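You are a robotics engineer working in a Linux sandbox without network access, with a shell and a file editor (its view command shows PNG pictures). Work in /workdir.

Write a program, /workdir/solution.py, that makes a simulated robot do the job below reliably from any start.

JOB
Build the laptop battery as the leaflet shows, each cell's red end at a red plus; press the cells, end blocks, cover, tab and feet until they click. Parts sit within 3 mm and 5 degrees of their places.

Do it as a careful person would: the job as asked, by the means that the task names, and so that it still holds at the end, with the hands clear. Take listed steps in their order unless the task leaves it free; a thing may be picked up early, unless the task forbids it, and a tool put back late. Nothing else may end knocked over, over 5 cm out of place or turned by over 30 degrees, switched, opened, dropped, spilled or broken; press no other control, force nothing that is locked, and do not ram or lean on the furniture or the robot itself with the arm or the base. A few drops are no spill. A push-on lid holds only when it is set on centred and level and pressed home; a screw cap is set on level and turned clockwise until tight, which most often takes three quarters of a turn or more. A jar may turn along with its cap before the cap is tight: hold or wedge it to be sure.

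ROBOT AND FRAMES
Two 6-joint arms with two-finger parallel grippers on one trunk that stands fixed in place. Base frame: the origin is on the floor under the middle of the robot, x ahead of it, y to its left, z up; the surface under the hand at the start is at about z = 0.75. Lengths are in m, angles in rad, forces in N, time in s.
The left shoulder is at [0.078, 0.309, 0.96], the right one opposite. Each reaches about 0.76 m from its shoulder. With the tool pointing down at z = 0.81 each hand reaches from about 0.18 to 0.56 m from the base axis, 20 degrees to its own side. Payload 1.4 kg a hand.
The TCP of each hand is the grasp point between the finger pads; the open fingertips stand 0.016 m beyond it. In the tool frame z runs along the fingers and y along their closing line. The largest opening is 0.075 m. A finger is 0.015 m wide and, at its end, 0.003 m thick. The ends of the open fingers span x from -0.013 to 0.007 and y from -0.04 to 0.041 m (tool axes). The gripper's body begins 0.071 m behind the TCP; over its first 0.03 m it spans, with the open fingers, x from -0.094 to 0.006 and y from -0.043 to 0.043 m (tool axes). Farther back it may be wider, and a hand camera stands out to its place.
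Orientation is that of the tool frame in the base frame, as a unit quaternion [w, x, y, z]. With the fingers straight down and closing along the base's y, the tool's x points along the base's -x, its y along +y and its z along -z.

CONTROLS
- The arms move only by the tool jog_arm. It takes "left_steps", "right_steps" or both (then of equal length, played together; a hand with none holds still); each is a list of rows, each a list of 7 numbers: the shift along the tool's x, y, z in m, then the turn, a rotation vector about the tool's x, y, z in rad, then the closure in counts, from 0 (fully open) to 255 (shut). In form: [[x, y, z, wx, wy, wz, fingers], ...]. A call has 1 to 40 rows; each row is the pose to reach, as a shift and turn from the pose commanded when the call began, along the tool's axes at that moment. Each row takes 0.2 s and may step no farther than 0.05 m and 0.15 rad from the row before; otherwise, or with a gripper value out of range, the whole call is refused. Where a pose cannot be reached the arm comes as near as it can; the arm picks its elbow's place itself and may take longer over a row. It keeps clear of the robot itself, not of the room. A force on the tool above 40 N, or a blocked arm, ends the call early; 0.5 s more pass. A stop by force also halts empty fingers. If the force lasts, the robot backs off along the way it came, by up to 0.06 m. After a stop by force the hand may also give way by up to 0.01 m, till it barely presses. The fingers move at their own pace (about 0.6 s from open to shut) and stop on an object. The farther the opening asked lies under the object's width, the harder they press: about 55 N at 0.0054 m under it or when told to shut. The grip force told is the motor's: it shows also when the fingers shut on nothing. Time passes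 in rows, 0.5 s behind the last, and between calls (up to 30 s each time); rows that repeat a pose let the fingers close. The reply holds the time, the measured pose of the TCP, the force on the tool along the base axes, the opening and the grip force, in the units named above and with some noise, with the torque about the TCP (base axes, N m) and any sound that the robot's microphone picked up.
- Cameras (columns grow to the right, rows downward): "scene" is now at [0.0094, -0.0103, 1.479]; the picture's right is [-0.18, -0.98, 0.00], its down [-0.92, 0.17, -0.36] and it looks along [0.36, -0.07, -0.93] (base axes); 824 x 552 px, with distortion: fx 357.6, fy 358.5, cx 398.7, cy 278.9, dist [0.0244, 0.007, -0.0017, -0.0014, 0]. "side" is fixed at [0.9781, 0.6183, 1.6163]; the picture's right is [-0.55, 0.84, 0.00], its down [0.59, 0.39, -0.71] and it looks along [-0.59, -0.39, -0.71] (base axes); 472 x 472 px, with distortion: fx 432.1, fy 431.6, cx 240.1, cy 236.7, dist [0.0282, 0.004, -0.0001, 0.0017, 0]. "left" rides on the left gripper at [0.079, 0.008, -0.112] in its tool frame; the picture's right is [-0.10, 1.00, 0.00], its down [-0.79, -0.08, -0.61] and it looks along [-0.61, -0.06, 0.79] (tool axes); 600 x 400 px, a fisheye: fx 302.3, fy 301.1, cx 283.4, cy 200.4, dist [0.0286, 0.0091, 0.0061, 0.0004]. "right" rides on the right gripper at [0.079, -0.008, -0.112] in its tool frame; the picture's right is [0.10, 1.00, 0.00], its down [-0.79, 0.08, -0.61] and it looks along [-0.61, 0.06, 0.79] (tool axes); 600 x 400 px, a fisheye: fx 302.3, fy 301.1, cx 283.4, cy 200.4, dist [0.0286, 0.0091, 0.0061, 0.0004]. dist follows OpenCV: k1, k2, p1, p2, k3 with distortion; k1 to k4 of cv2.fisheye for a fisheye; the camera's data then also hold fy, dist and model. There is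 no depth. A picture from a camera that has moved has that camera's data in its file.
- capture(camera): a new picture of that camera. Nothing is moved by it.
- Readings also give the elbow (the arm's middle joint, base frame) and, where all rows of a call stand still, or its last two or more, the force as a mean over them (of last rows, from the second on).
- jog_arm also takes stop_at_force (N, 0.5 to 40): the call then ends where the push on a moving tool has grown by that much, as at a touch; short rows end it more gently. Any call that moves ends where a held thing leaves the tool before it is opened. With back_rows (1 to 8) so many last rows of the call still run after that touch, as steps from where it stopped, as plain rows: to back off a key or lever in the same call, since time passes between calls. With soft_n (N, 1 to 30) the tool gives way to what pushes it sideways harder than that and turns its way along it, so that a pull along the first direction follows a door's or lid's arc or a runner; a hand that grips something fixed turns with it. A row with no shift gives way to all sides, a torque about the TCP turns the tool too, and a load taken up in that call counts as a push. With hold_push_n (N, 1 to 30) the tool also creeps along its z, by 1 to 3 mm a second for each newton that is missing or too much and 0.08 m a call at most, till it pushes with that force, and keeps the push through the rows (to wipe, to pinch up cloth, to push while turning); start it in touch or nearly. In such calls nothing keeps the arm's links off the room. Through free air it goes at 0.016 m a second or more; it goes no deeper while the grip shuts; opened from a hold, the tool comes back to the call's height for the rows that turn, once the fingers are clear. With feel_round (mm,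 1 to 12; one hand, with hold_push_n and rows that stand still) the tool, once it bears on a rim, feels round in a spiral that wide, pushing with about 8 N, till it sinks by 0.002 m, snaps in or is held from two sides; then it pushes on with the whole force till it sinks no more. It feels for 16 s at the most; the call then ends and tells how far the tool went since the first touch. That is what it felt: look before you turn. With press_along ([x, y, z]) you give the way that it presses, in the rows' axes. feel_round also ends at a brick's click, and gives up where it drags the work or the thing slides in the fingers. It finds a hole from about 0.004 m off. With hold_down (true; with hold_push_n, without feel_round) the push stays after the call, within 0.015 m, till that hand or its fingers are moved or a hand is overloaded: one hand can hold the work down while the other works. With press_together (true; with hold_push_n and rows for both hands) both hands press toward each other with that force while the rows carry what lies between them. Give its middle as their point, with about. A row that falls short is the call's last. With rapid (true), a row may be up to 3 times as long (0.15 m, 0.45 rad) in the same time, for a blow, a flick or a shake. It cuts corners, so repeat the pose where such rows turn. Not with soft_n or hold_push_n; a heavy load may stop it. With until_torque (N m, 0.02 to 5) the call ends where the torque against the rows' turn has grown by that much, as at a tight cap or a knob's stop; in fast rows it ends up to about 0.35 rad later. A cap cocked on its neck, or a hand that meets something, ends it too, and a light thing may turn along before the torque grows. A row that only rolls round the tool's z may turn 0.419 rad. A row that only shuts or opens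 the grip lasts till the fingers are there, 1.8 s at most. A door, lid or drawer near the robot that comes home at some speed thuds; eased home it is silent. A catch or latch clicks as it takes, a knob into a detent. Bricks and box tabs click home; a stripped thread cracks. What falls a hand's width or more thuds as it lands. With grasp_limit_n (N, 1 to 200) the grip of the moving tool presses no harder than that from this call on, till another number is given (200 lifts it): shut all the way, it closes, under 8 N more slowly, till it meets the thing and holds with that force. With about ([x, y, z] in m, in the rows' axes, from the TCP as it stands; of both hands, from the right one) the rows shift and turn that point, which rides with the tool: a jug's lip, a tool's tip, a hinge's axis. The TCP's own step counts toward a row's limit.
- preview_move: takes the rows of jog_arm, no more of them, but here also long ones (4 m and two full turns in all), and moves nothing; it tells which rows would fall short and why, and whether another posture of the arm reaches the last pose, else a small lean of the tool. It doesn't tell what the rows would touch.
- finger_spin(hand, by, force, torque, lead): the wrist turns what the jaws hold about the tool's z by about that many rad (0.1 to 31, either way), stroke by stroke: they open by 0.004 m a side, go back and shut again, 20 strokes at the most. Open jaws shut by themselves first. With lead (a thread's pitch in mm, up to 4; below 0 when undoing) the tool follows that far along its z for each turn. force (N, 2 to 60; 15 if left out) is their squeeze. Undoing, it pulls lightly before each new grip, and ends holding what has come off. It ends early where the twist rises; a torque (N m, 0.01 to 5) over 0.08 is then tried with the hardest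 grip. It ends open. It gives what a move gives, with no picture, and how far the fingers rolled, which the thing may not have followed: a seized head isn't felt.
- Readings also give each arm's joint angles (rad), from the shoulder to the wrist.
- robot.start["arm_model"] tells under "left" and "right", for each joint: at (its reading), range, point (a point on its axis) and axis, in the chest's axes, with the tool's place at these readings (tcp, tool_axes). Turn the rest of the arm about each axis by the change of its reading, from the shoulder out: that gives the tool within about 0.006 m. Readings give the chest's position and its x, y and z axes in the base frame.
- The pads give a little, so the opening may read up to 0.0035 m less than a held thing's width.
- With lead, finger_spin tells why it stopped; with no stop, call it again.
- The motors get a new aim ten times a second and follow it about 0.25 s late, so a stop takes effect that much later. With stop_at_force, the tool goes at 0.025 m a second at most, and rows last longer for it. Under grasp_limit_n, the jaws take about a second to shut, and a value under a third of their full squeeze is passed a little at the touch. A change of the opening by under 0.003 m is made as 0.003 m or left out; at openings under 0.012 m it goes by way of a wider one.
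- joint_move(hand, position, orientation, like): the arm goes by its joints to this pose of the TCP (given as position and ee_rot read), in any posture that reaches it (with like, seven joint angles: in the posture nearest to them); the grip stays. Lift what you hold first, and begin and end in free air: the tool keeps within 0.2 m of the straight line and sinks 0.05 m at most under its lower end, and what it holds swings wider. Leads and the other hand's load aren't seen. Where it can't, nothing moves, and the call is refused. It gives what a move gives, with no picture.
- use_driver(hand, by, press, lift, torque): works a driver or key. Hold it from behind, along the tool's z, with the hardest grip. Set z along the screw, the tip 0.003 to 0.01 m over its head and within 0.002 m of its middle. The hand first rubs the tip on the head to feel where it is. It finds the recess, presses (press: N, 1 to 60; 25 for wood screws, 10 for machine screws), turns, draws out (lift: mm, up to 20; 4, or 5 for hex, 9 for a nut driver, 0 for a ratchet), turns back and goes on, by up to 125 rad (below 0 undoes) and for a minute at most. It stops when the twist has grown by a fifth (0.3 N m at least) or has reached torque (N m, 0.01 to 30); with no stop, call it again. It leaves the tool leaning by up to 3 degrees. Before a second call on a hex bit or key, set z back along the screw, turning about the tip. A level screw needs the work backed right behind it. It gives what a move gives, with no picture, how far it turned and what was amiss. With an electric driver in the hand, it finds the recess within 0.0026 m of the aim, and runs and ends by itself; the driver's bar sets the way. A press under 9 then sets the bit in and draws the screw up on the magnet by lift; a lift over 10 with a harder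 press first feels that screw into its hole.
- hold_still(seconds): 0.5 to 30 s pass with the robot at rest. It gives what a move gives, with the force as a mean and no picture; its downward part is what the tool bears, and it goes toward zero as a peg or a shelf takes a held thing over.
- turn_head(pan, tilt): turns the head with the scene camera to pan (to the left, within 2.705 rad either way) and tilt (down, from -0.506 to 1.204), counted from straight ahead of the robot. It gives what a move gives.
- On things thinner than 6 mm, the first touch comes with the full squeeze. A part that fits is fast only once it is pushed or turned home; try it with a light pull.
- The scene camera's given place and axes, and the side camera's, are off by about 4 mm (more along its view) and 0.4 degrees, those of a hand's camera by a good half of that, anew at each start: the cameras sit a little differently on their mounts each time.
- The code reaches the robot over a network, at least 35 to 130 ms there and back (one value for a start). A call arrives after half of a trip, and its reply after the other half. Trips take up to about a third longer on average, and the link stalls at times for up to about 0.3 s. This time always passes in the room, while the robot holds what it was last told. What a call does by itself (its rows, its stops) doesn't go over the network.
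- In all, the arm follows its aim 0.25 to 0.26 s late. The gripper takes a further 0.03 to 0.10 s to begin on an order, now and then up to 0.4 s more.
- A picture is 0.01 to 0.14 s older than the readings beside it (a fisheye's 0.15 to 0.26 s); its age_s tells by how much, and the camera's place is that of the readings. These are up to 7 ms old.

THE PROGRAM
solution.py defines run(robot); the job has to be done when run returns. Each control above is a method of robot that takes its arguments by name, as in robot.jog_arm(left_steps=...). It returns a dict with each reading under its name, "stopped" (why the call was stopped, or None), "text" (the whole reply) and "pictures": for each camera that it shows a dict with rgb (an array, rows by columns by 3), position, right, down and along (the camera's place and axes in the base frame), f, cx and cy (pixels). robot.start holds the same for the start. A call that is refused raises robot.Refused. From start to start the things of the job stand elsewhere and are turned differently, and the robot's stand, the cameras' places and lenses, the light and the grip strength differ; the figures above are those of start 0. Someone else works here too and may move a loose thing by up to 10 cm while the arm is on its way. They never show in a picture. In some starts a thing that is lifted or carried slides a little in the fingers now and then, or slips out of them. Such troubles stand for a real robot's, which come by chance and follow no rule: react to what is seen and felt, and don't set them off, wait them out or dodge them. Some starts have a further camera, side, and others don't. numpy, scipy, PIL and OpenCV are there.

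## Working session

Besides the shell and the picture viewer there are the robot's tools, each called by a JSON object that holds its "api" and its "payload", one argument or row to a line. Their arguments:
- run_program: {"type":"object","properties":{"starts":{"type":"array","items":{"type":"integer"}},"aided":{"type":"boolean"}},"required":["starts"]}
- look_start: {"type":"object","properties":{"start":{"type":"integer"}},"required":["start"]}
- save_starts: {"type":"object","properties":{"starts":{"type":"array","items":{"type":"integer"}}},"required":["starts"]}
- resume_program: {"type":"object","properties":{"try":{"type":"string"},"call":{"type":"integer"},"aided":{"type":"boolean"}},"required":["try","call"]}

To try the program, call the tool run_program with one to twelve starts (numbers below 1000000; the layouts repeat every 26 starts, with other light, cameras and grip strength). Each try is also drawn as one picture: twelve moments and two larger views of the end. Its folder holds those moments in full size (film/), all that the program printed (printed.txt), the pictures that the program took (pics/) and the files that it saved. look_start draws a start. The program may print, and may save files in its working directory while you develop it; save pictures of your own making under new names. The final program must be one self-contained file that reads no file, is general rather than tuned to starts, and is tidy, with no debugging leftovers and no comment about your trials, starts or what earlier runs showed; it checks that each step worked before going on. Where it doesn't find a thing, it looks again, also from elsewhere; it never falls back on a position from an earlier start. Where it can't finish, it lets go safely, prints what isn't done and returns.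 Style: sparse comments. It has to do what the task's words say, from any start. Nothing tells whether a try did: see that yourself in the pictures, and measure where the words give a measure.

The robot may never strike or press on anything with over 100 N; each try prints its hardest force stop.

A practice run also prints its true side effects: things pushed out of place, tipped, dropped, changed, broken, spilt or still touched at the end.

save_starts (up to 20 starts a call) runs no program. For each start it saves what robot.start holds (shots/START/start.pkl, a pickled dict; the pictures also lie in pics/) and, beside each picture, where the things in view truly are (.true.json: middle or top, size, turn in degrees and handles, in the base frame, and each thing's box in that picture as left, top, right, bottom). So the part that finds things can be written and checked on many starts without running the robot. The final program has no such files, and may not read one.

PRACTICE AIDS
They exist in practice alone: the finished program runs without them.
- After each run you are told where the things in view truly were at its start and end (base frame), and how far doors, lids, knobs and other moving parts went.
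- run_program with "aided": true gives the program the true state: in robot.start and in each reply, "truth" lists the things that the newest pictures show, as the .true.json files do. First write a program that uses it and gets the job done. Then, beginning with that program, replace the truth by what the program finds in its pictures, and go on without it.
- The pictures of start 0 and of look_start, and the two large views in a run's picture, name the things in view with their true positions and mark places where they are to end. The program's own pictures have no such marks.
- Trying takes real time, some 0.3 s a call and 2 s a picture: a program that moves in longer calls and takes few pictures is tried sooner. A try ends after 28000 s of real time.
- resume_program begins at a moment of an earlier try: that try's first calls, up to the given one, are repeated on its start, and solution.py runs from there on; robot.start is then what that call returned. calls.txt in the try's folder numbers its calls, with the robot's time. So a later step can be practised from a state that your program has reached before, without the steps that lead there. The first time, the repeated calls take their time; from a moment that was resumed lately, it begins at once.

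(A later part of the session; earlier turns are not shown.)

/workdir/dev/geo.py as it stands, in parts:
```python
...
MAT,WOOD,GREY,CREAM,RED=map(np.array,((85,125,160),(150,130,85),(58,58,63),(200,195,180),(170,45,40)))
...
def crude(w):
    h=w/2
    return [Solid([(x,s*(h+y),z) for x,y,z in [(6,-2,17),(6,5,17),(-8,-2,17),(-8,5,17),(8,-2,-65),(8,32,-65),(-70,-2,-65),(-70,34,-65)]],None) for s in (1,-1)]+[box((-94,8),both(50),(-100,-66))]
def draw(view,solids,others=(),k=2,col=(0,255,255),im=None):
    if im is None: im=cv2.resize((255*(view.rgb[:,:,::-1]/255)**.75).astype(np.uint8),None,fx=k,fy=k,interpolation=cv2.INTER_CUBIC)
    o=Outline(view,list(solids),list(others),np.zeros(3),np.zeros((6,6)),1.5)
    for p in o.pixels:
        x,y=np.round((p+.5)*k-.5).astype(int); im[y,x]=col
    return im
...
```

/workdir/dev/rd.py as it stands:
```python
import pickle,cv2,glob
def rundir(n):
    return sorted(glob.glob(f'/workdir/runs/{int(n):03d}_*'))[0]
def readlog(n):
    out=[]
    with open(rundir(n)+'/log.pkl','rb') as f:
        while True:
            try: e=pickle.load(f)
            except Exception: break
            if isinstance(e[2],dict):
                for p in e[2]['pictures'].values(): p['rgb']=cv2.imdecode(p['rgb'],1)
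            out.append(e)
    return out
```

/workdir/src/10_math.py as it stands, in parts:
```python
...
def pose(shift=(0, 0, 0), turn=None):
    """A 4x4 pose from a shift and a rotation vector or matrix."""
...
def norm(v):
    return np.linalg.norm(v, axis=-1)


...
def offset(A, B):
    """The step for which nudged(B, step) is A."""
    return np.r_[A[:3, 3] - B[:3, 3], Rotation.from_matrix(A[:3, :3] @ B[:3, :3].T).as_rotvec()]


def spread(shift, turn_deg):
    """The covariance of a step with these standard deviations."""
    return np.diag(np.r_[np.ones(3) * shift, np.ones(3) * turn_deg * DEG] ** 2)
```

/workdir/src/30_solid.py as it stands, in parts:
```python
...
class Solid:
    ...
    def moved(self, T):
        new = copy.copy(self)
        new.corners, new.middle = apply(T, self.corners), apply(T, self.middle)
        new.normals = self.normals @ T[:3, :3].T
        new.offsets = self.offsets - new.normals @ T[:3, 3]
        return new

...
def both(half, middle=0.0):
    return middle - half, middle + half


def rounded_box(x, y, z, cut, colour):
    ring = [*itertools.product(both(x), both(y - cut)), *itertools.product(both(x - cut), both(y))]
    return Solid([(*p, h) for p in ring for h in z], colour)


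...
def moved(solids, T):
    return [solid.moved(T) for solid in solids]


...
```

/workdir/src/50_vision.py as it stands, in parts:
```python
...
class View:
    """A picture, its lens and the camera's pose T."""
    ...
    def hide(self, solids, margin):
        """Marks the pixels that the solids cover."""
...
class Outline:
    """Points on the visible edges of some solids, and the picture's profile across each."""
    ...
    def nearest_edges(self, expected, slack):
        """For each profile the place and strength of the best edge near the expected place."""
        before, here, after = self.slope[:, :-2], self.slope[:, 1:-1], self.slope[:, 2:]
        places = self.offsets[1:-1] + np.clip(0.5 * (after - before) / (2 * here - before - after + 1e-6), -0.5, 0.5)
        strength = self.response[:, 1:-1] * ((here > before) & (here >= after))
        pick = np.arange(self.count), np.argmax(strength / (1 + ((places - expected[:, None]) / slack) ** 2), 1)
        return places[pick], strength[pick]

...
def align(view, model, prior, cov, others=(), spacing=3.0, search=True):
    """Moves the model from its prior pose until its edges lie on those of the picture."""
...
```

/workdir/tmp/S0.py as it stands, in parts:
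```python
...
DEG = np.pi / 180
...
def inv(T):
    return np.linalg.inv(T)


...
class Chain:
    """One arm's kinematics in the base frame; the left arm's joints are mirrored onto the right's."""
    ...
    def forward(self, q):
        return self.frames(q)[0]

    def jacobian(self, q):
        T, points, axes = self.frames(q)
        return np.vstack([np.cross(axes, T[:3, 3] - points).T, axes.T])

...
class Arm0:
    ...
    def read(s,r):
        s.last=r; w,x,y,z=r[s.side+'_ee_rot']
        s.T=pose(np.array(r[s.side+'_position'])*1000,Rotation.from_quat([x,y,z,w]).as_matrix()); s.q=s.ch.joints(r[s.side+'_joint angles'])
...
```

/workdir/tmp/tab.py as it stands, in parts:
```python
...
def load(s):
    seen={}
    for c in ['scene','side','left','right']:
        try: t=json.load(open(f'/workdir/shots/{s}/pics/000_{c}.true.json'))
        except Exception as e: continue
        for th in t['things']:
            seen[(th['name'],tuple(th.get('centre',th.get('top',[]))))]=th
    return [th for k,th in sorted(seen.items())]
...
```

View /workdir/tmp/a.png

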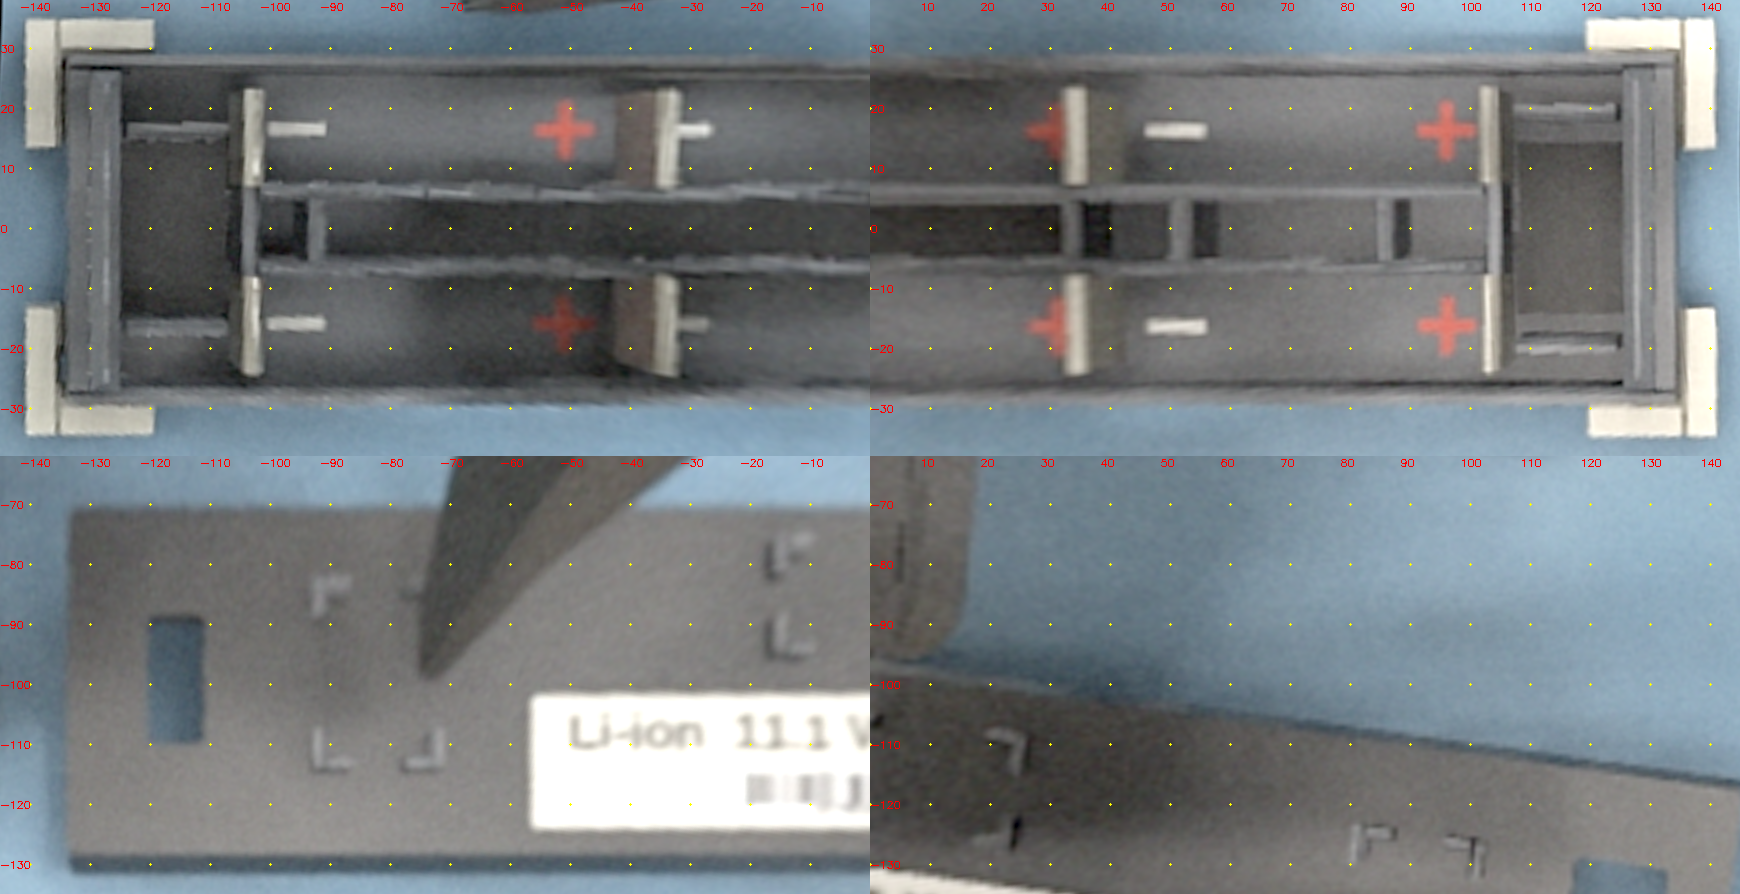

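```bash
cd /workdir; cat > dev/ba.py <<'E'
from geo import *
def param_jac(make,p,names,solids,o):
    """d(normal pixel shift)/d(param) for the outline's points."""
    A=np.concatenate([s.corners[s.edges[:,0]] for s in solids]);B=np.concatenate([s.corners[s.edges[:,1]] for s in solids])
    base=np.cumsum([0]+[len(s.corners) for s in solids]); ia=np.concatenate([s.edges[:,0]+b for s,b in zip(solids,base)]); ib=np.concatenate([s.edges[:,1]+b for s,b in zip(solids,base)])
    D=B-A; t=np.clip(((o.points[:,None]-A)*D).sum(2)/(D*D).sum(1),0,1); d=norm(o.points[:,None]-A-t[...,None]*D); k=d.argmin(1); t=t[np.arange(len(k)),k]
    return ia[k],ib[k],t
def corner_derivs(make,p,names):
    c0=np.concatenate([s.corners for s in make(p)])
    return np.array([(np.concatenate([s.corners for s in make({**p,n:p[n]+.01})])-c0)/.01 for n in names])
E
cat > tmp/ba1.py <<'E'
import sys; sys.path+=['dev']
from ba import *
METAL,BROWN,PINK=np.array((150,145,130)),np.array((90,65,35)),np.array((160,125,130))
p=dict(L=134,W=29.5,H=13,Wi=27,fl=3,pitch=69,cv=16.3,mo=24,ml=5,mw=1.1,dt=1.5,di=7.5,do=24,dh=13,ri=5.2,ro=7.3,rh=13,b0=-91,b1=32,c0=53,c1=84.5,ct=2.5,pe=126,lo=131,li=128.5,lh=16,lw=26.5,g=15.7,k=18.7,pt=2,ph=10,p0=107,p1=124,
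 bh=6,bx0=135,bx1=141,by0=30.5,by1=36,bxe=119,bye=13.5,matx=320,maty=105,matc=-40,tf=-187,tr=410,
 CL=134,CW=29.5,CH=13,cy=-98,cx=0,lx=56,ly0=-25,ly1=-3,w0=-120.5,w1=-111,wh=10.5,W0=108,W1=124,Wh=15,ct_=2,fx=82,fi=8.7,fj=13.7,ti=13.7,tj=7.7,ty=13,kt=1.7,kl=4.5,kh=16,rx=183.5,rX=279.5,rl=20,ry=40,rp=58,rs=8,rw=1.5,rz=3)
def make(p):
    globals().update(p)
    m=[box((-900,tr),(tf,600),(-40,-10),WOOD),rounded_box(matx,maty,(-10,-.5),1.5,BROWN).moved(pose((0,matc,0))),rounded_box(matx,maty,(-.5,0),1.5,MAT).moved(pose((0,matc,0))),box(both(L),both(W),(0,fl),GREY)]
    for s in (1,-1):
        m+=[box(both(L),(s*Wi,s*W),(fl,H),GREY),box((s*pe,s*L),both(Wi),(fl,H),GREY),box((s*li,s*lo),both(lw),(H,lh),GREY),box(both(1.5*pitch),(s*ri,s*ro),(fl,rh),GREY),box(both(dt,s*1.5*pitch),both(di),(fl,rh),GREY)]
        m+=[box((-p0,-p1),(s*g,s*(g+pt)),(fl,ph),GREY),box((p0,p1),(s*k,s*(k+pt)),(fl,ph),GREY)]
        for t in (1,-1): m+=[box((s*bx0,s*bx1),(t*bye,t*by1),(0,bh),CREAM),box((s*bxe,s*bx0),(t*by0,t*by1),(0,bh),CREAM)]
        for u in (-pitch,0,pitch):
            m+=[box(both(ml,u+mo),both(mw,s*cv),(fl,fl+.1),RED),box(both(mw,u+mo),both(ml,s*cv),(fl,fl+.1),RED),box(both(ml,u-mo),both(mw,s*cv),(fl,fl+.1),CREAM)]
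        for u in (-1.5,-.5,.5,1.5): m+=[box(both(dt,u*pitch),(s*di,s*do),(fl,dh),METAL)]
    for a,b in ((b0-ct,b0),(b1,b1+ct),(c0-ct,c0),(c1,c1+ct)): m+=[box((a,b),both(ri),(fl,rh),GREY)]
    c=[box(both(lx),(ly0,ly1),(CH,CH+.1),CREAM),box((w1,W0),both(CW),(0,CH),GREY),box((-CL,w0),both(CW),(0,CH),GREY),box((W1,CL),both(CW),(0,CH),GREY)]
    for s in (1,-1):
        c+=[box((w0,w1),(s*wh,s*CW),(0,CH),GREY),box((W0,W1),(s*Wh,s*CW),(0,CH),GREY)]
        for t in (1,-1):
            for x,y,a,b in ((-fx,0,fi,fj),(fx,0,fi,fj),(0,ty,ti,tj)):
                c+=[box((x+s*a,x+s*(a+kt)),(y+t*(b-kl),y+t*(b+kt)),(CH,kh),GREY*1.3),box((x+s*(a-kl),x+s*a),(y+t*b,y+t*(b+kt)),(CH,kh),GREY*1.3)]
    m+=moved(c,pose((cx,cy,0)))
    for x in (-rx,-rX):
        for y in (-ry-rp-3,-ry-3,-ry+rp-3):
            m+=[box(both(rl,x),both(rw,y+s*rs),(0,rz),PINK) for s in (1,-1)]
    return m
cells=[rod(both(33),9.5,None).moved(pose((x,y,9))) for x,y in ((-278,-100),(-182,-100),(-278,-42),(-184,-60.5),(-278,16),(-182,16))]
from scipy.optimize import least_squares
def kin(P):
    for key in {(e['id'][0],e['side']) for e in P}:
        E=[e for e in P if (e['id'][0],e['side'])==key]; ch=Chain(key[1])
        def pred(x,e):
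            B=e['tool']@inv(ch.forward(e['q']))
            return pose(x[6:9],x[9:12])@B@ch.forward(e['q']+x[:6])@inv(e['tool'])@e['T0']@pose(x[12:15],x[15:18])
        def res(x):
            return np.r_[np.concatenate([offset(pred(x,e)@inv(e['T0'])@e['tool'],e['T']@inv(e['T0'])@e['tool'])/[2,2,2,.012,.012,.012]*min(1,e['score']*e.get('count',400)/300) for e in E]),x/np.r_[[.04]*6,[1]*3,[.005]*3,[2]*3,[.004]*3]]
        x=least_squares(res,np.zeros(18),loss='cauchy',x_scale=np.r_[[.04]*6,[1]*3,[.005]*3,[2]*3,[.004]*3]).x
        print(key,x[:6]/DEG,x[6:9],x[9:12]/DEG,x[12:15])
        for e in E: e['Tk']=pred(x,e)
def view(e,T):
    v=View(e['pic'],e['T0']); v.hide(moved(crude(e['w']),e['tool'])+moved(cells,e['T0']@inv(T)),3); v.T=T; return v
if __name__=='__main__':
  P=pickle.load(open('tmp/cal.pkl','rb')); names=[n for n in p if n not in('matx',)]; pinit=dict(p)
  for rnd in range(5):
    m=make(p)
    if rnd<4:
      kin(P)
      for e in P:
        v=view(e,e['Tk']); piv=pose(e['tool'][:3,3]); f=align(v,moved(m,inv(piv)),piv,spread(2.5,.8),spacing=4)
        e['T']=inv(f.T@inv(piv))@e['Tk']; e['score']=f.score; e['count']=f.count; e['cov']=f.cov
    dC=corner_derivs(make,p,names); Hs=np.eye(len(names))*.5; bs=np.array([pinit[n]-p[n] for n in names])*.5
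    for e in P:
        if e['score']*e['count']<120: continue
        o=Outline(view(e,e['T']),m,[],e['tool'][:3,3],np.zeros((6,6)),2.5)
        ia,ib,t=param_jac(make,p,names,m,o)
        Jp=((dC[:,ia]*(1-t)[:,None]+dC[:,ib]*t[:,None])*o.jacobian[:,:3]).sum(2).T
        r,w=o.nearest_edges(np.zeros(o.count),2.5); w=w/(1+(r/(2 if rnd<3 else 1))**2)**2
        Jc=o.jacobian; Hc=np.linalg.inv(Jc.T*w@Jc+np.linalg.inv(spread(2,.6))); X=Jp.T*w@Jc
        Hs+=Jp.T*w@Jp-X@Hc@X.T; bs+=Jp.T*w@r-X@Hc@(Jc.T*w@r)
    d=np.linalg.solve(Hs,bs)
    for n,x in zip(names,d): p[n]+=x
    print(rnd,np.mean([e['score'] for e in P]),np.abs(d).max())
  print(' '.join(f'{n}={p[n]:.2f}' for n in names))
  pickle.dump(P,open('tmp/cal2.pkl','wb')); pickle.dump(p,open('tmp/p.pkl','wb'))
  m=make(p); ims=[draw(view(e,e['T']),m,k=1.5)[::-1,::-1] for e in P if e['id'] in ('6_101','6_105','6_122','6_128')]
  cv2.imwrite('tmp/a.png',np.vstack([np.hstack(ims[:2]),np.hstack(ims[2:])]))
E
time python3 tmp/ba1.py
```

```text
('5', 'left') [ 1.07  0.33 -0.8   1.97  1.06  1.07] [0.13 0.52 0.02] [-0.04  0.08 -1.18] [0.91 2.43 0.13]
('5', 'right') [-1.09  0.24  0.01  1.09 -1.45  1.6 ] [-0.09 -0.14  0.04] [-0.61 -0.11 -0.18] [0.2  0.49 1.33]
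('6', 'left') [ 0.5   0.21 -0.05  2.37  1.43  1.7 ] [-0.12 10.02  0.05] [-0.08 -0.09 -0.1 ] [ 0.15  0.5  -0.03]
('6', 'right') [-1.19  0.24 -0.41  1.52 -1.08  1.75] [0.16 0.08 0.09] [-0.37  0.47  0.13] [ 0.15  0.57 -0.87]
0 0.44280591884083215 2.0723731551840228
('5', 'left') [ 0.77  0.4  -0.16  1.73  1.13  1.14] [-0.03  4.94  0.09] [ 0.13  0.03 -1.  ] [ 0.76  2.79 -1.51]
('5', 'right') [-0.89  0.87 -0.35  1.22 -1.34  2.07] [-0.01  0.26  0.01] [-0.08 -0.17  0.12] [-0.99  2.57  0.3 ]
('6', 'left') [ 0.45 -0.15  0.87  1.5   1.39  1.74] [ 0.03 11.85  0.12] [-0.07  0.01 -0.01] [ 0.23  0.32 -0.69]
('6', 'right') [-1.02  0.31  0.04  1.04 -0.97  2.45] [-0.1   0.45 -0.02] [-0.19  0.13  0.48] [-0.02 -0.27 -2.37]
1 0.5130875133366363 1.2723333948564552
('5', 'left') [ 0.75  0.46 -0.17  1.79  1.2   1.34] [-0.08  5.65  0.03] [ 0.11  0.07 -0.78] [ 0.55  2.3  -1.54]
('5', 'right') [-0.88  0.81 -0.31  1.31 -1.38  2.25] [-0.09  0.49 -0.08] [-0.03 -0.14  0.26] [-0.93  2.09  0.83]
('6', 'left') [ 0.47 -0.15  0.89  1.29  1.47  1.72] [-0.01 11.23  0.03] [ 0.03  0.04 -0.03] [ 0.39 -0.21 -0.72]
('6', 'right') [-1.04  0.55  0.03  0.98 -1.05  2.54] [-0.22  0.73  0.03] [-0.2  -0.04  0.53] [-0.1  -0.1  -2.72]
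2 0.5352192557048001 2.390973926933209
('5', 'left') [ 0.75  0.48 -0.16  1.81  1.22  1.36] [-0.08  5.89  0.02] [ 0.14  0.03 -0.79] [ 0.36  2.32 -1.63]
('5', 'right') [-0.85  0.82 -0.34  1.38 -1.38  2.36] [-0.12  0.57 -0.04] [ 0.01 -0.06  0.33] [-0.81  2.19  0.88]
('6', 'left') [ 0.43 -0.17  0.91  1.15  1.39  1.7 ] [-0.07 10.8   0.  ] [ 0.07  0.03 -0.07] [ 0.39 -0.44 -0.7 ]
('6', 'right') [-1.09  0.68 -0.18  1.16 -1.11  2.38] [-0.2   0.96 -0.  ] [-0.09 -0.05  0.38] [ 0.01 -0.09 -2.37]
3 0.5442247075258622 1.6339891452601145
4 0.5442247075258622 0.7410478838851812
L=134.22 W=29.50 H=10.48 Wi=26.81 fl=2.95 pitch=69.03 cv=17.29 mo=23.99 ml=5.12 mw=1.33 dt=1.45 di=7.90 do=23.43 dh=12.96 ri=5.11 ro=7.72 rh=10.88 b0=-90.61 b1=30.58 c0=52.43 c1=83.60 ct=3.08 pe=126.70 lo=130.70 li=129.08 lh=13.79 lw=26.80 g=15.35 k=18.39 pt=2.69 ph=9.34 p0=106.66 p1=124.20 bh=5.88 bx0=135.69 bx1=140.97 by0=30.97 by1=36.18 bxe=118.69 bye=13.93 maty=104.86 matc=-40.02 tf=-184.71 tr=416.80 CL=134.36 CW=29.53 CH=13.16 cy=-97.91 cx=-0.40 lx=55.43 ly0=-25.18 ly1=-2.74 w0=-120.31 w1=-111.22 wh=10.64 W0=107.95 W1=123.58 Wh=14.79 ct_=2.00 fx=82.30 fi=8.80 fj=13.76 ti=13.82 tj=7.72 ty=13.13 kt=1.58 kl=3.76 kh=15.06 rx=182.32 rX=278.55 rl=21.93 ry=36.91 rp=57.83 rs=8.11 rw=1.84 rz=2.47
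real	2m30.092s
user	3m21.880s
sys	0m9.790s
```

View /workdir/tmp/a.png

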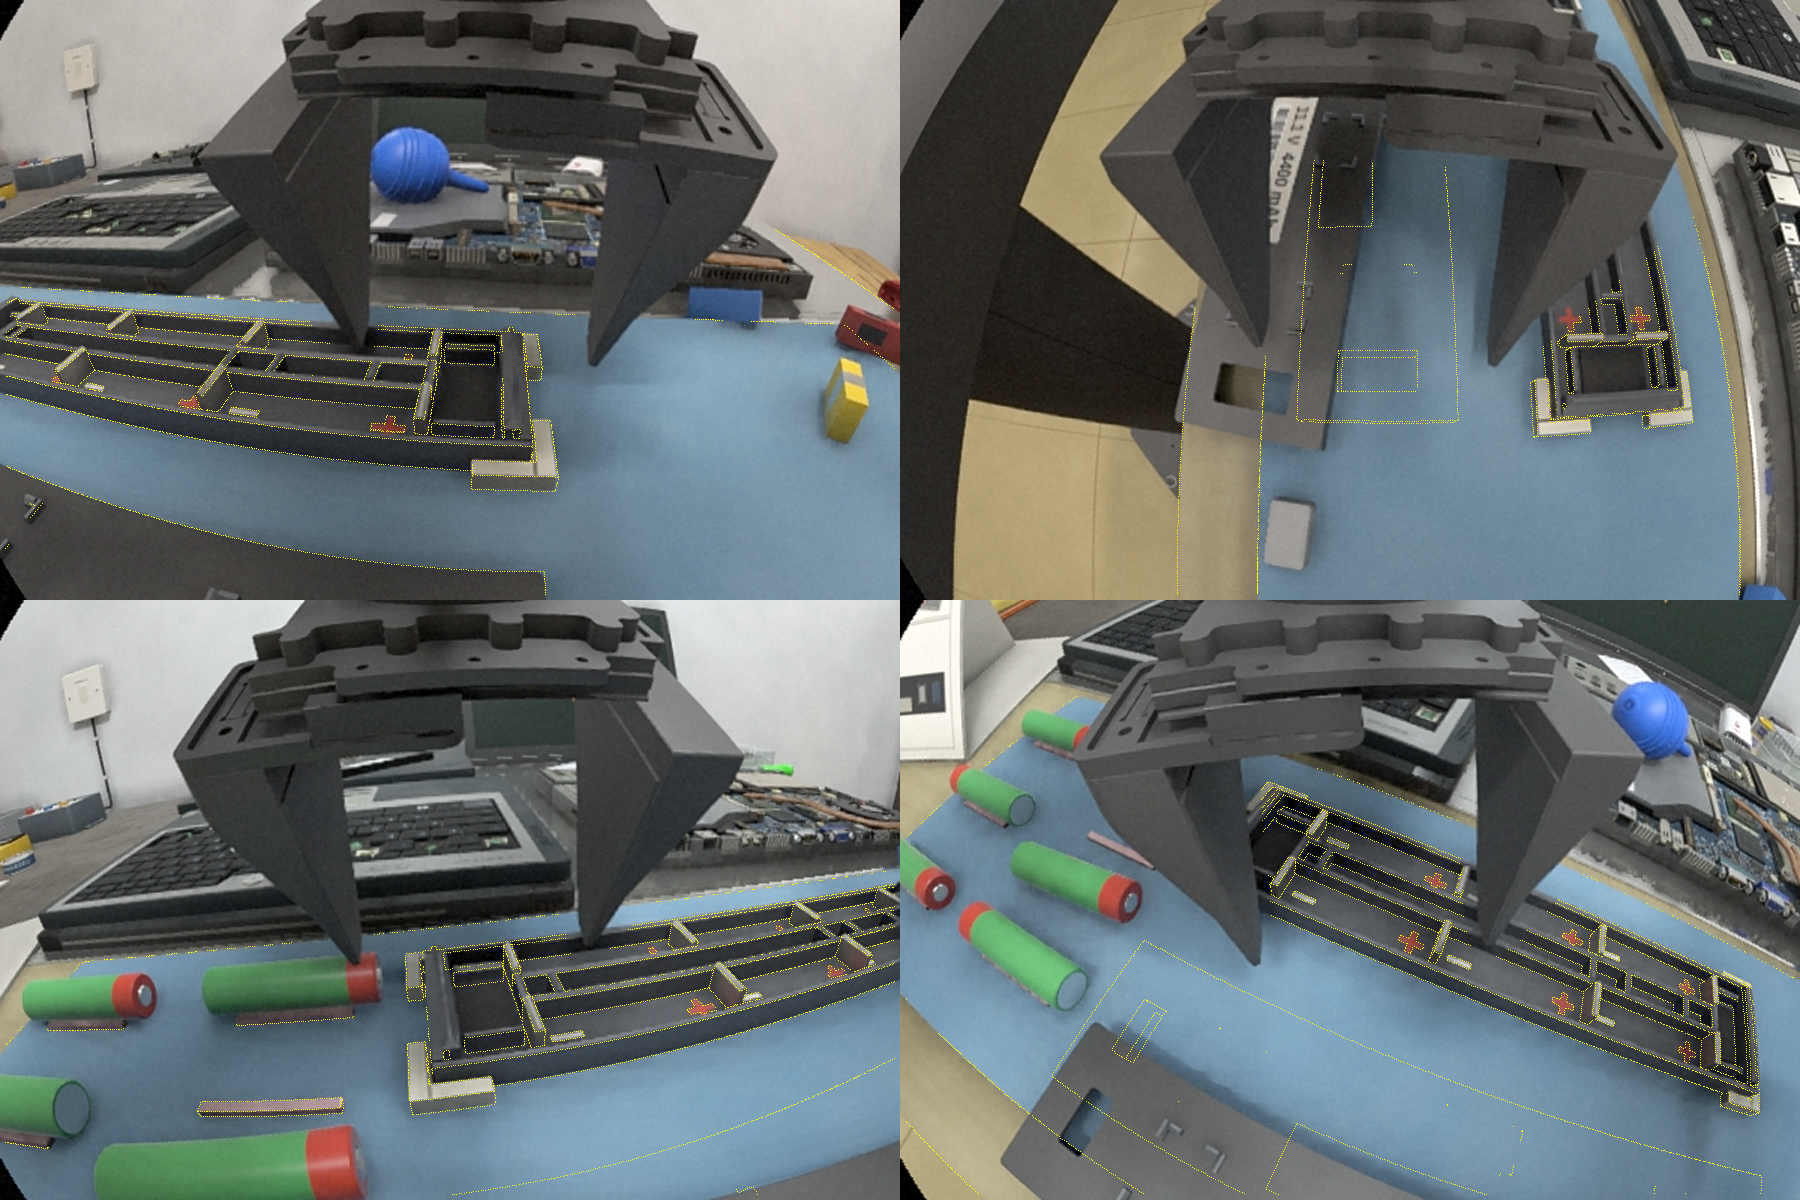

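```bash
cd /workdir; export OMP_NUM_THREADS=1; python3 - <<'E'
s=open('tmp/ba1.py').read()
s=s.replace("box((s*pe,s*L),both(Wi),(fl,H),GREY),box((s*li,s*lo),both(lw),(H,lh),GREY)","box((s*li,s*L),both(Wi),(fl,H),GREY),box((s*pe,s*lo),both(lw),(fl,lh),GREY)")
s=s.replace("P=pickle.load(open('tmp/cal.pkl','rb')); names","P=pickle.load(open('tmp/cal2.pkl','rb')); p.update(pickle.load(open('tmp/p.pkl','rb'))); p.update(li=131.5,lh=16,pe=126,lw=26.3,H=10.3); names")
s=s.replace("for rnd in range(5):","for rnd in range(2,6):").replace("if rnd<4:","if rnd in(2,4):").replace("'tmp/cal2.pkl','wb'","'tmp/cal3.pkl','wb'").replace("'tmp/p.pkl','wb'","'tmp/p3.pkl','wb'").replace("print(key,","0 and print(key,")
open('tmp/ba2.py','w').write(s)
E
python3 tmp/ba2.py; cat > tmp/t.py <<'E'
import sys; sys.path+=['dev']
from geo import *
P={e['id']:e for e in pickle.load(open('tmp/cal3.pkl','rb'))}
ims=[]
for i in ('6_35','6_39'):
    print(P[i]['w'],(inv(P[i]['tool'])@P[i]['T0']).round(4).tolist())
    im=P[i]['pic']['rgb'][::-1,::-1,::-1][40:260,120:540]; im=(255*np.clip(im/130,0,1)**.8).astype(np.uint8)
    ims.append(cv2.resize(im,None,fx=4,fy=4,interpolation=cv2.INTER_LANCZOS4))
cv2.imwrite('tmp/a.png',np.vstack(ims))
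print((inv(P['6_122']['tool'])@P['6_122']['T0']).round(4).tolist(),[P[f'6_{i}']['w'] for i in (35,37,39,41)])
E
python3 tmp/t.py
```

```text
2 0.5486572280629756 1.1858079464109692
3 0.5486572280629756 0.4959577407731049
4 0.557728597340079 0.25424799797654446
5 0.557728597340079 0.09552197638140472
L=134.20 W=29.50 H=10.46 Wi=26.77 fl=3.02 pitch=69.01 cv=17.31 mo=23.98 ml=5.11 mw=1.33 dt=1.45 di=7.89 do=23.44 dh=13.02 ri=5.09 ro=7.76 rh=10.93 b0=-90.59 b1=30.55 c0=52.42 c1=83.56 ct=3.09 pe=125.91 lo=130.82 li=130.64 lh=13.97 lw=26.49 g=15.30 k=18.34 pt=2.81 ph=9.47 p0=106.48 p1=124.14 bh=5.89 bx0=135.69 bx1=140.97 by0=30.99 by1=36.20 bxe=118.68 bye=13.94 maty=104.89 matc=-40.00 tf=-184.67 tr=417.57 CL=134.36 CW=29.54 CH=13.16 cy=-97.93 cx=-0.41 lx=55.42 ly0=-25.18 ly1=-2.75 w0=-120.29 w1=-111.20 wh=10.65 W0=107.95 W1=123.57 Wh=14.79 ct_=2.00 fx=82.30 fi=8.79 fj=13.76 ti=13.79 tj=7.73 ty=13.13 kt=1.58 kl=3.75 kh=15.07 rx=182.30 rX=278.45 rl=21.97 ry=36.90 rp=57.86 rs=8.11 rw=1.85 rz=2.46
75.0 [[0.0974, -0.787, -0.6092, 79.1175], [0.9952, 0.0767, 0.0601, -7.626], [-0.0005, -0.6122, 0.7907, -111.5718], [0.0, 0.0, 0.0, 1.0]]
22.1 [[0.0985, -0.7875, -0.6084, 78.744], [0.9951, 0.0783, 0.0598, -7.5207], [0.0005, -0.6113, 0.7914, -111.5704], [0.0, 0.0, 0.0, 1.0]]
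[[-0.0978, -0.7864, -0.61, 79.2327], [0.9952, -0.077, -0.0604, 7.1389], [0.0005, -0.613, 0.7901, -112.879], [0.0, 0.0, 0.0, 1.0]] [75.0, 46.0, 22.1, 0.0]
```

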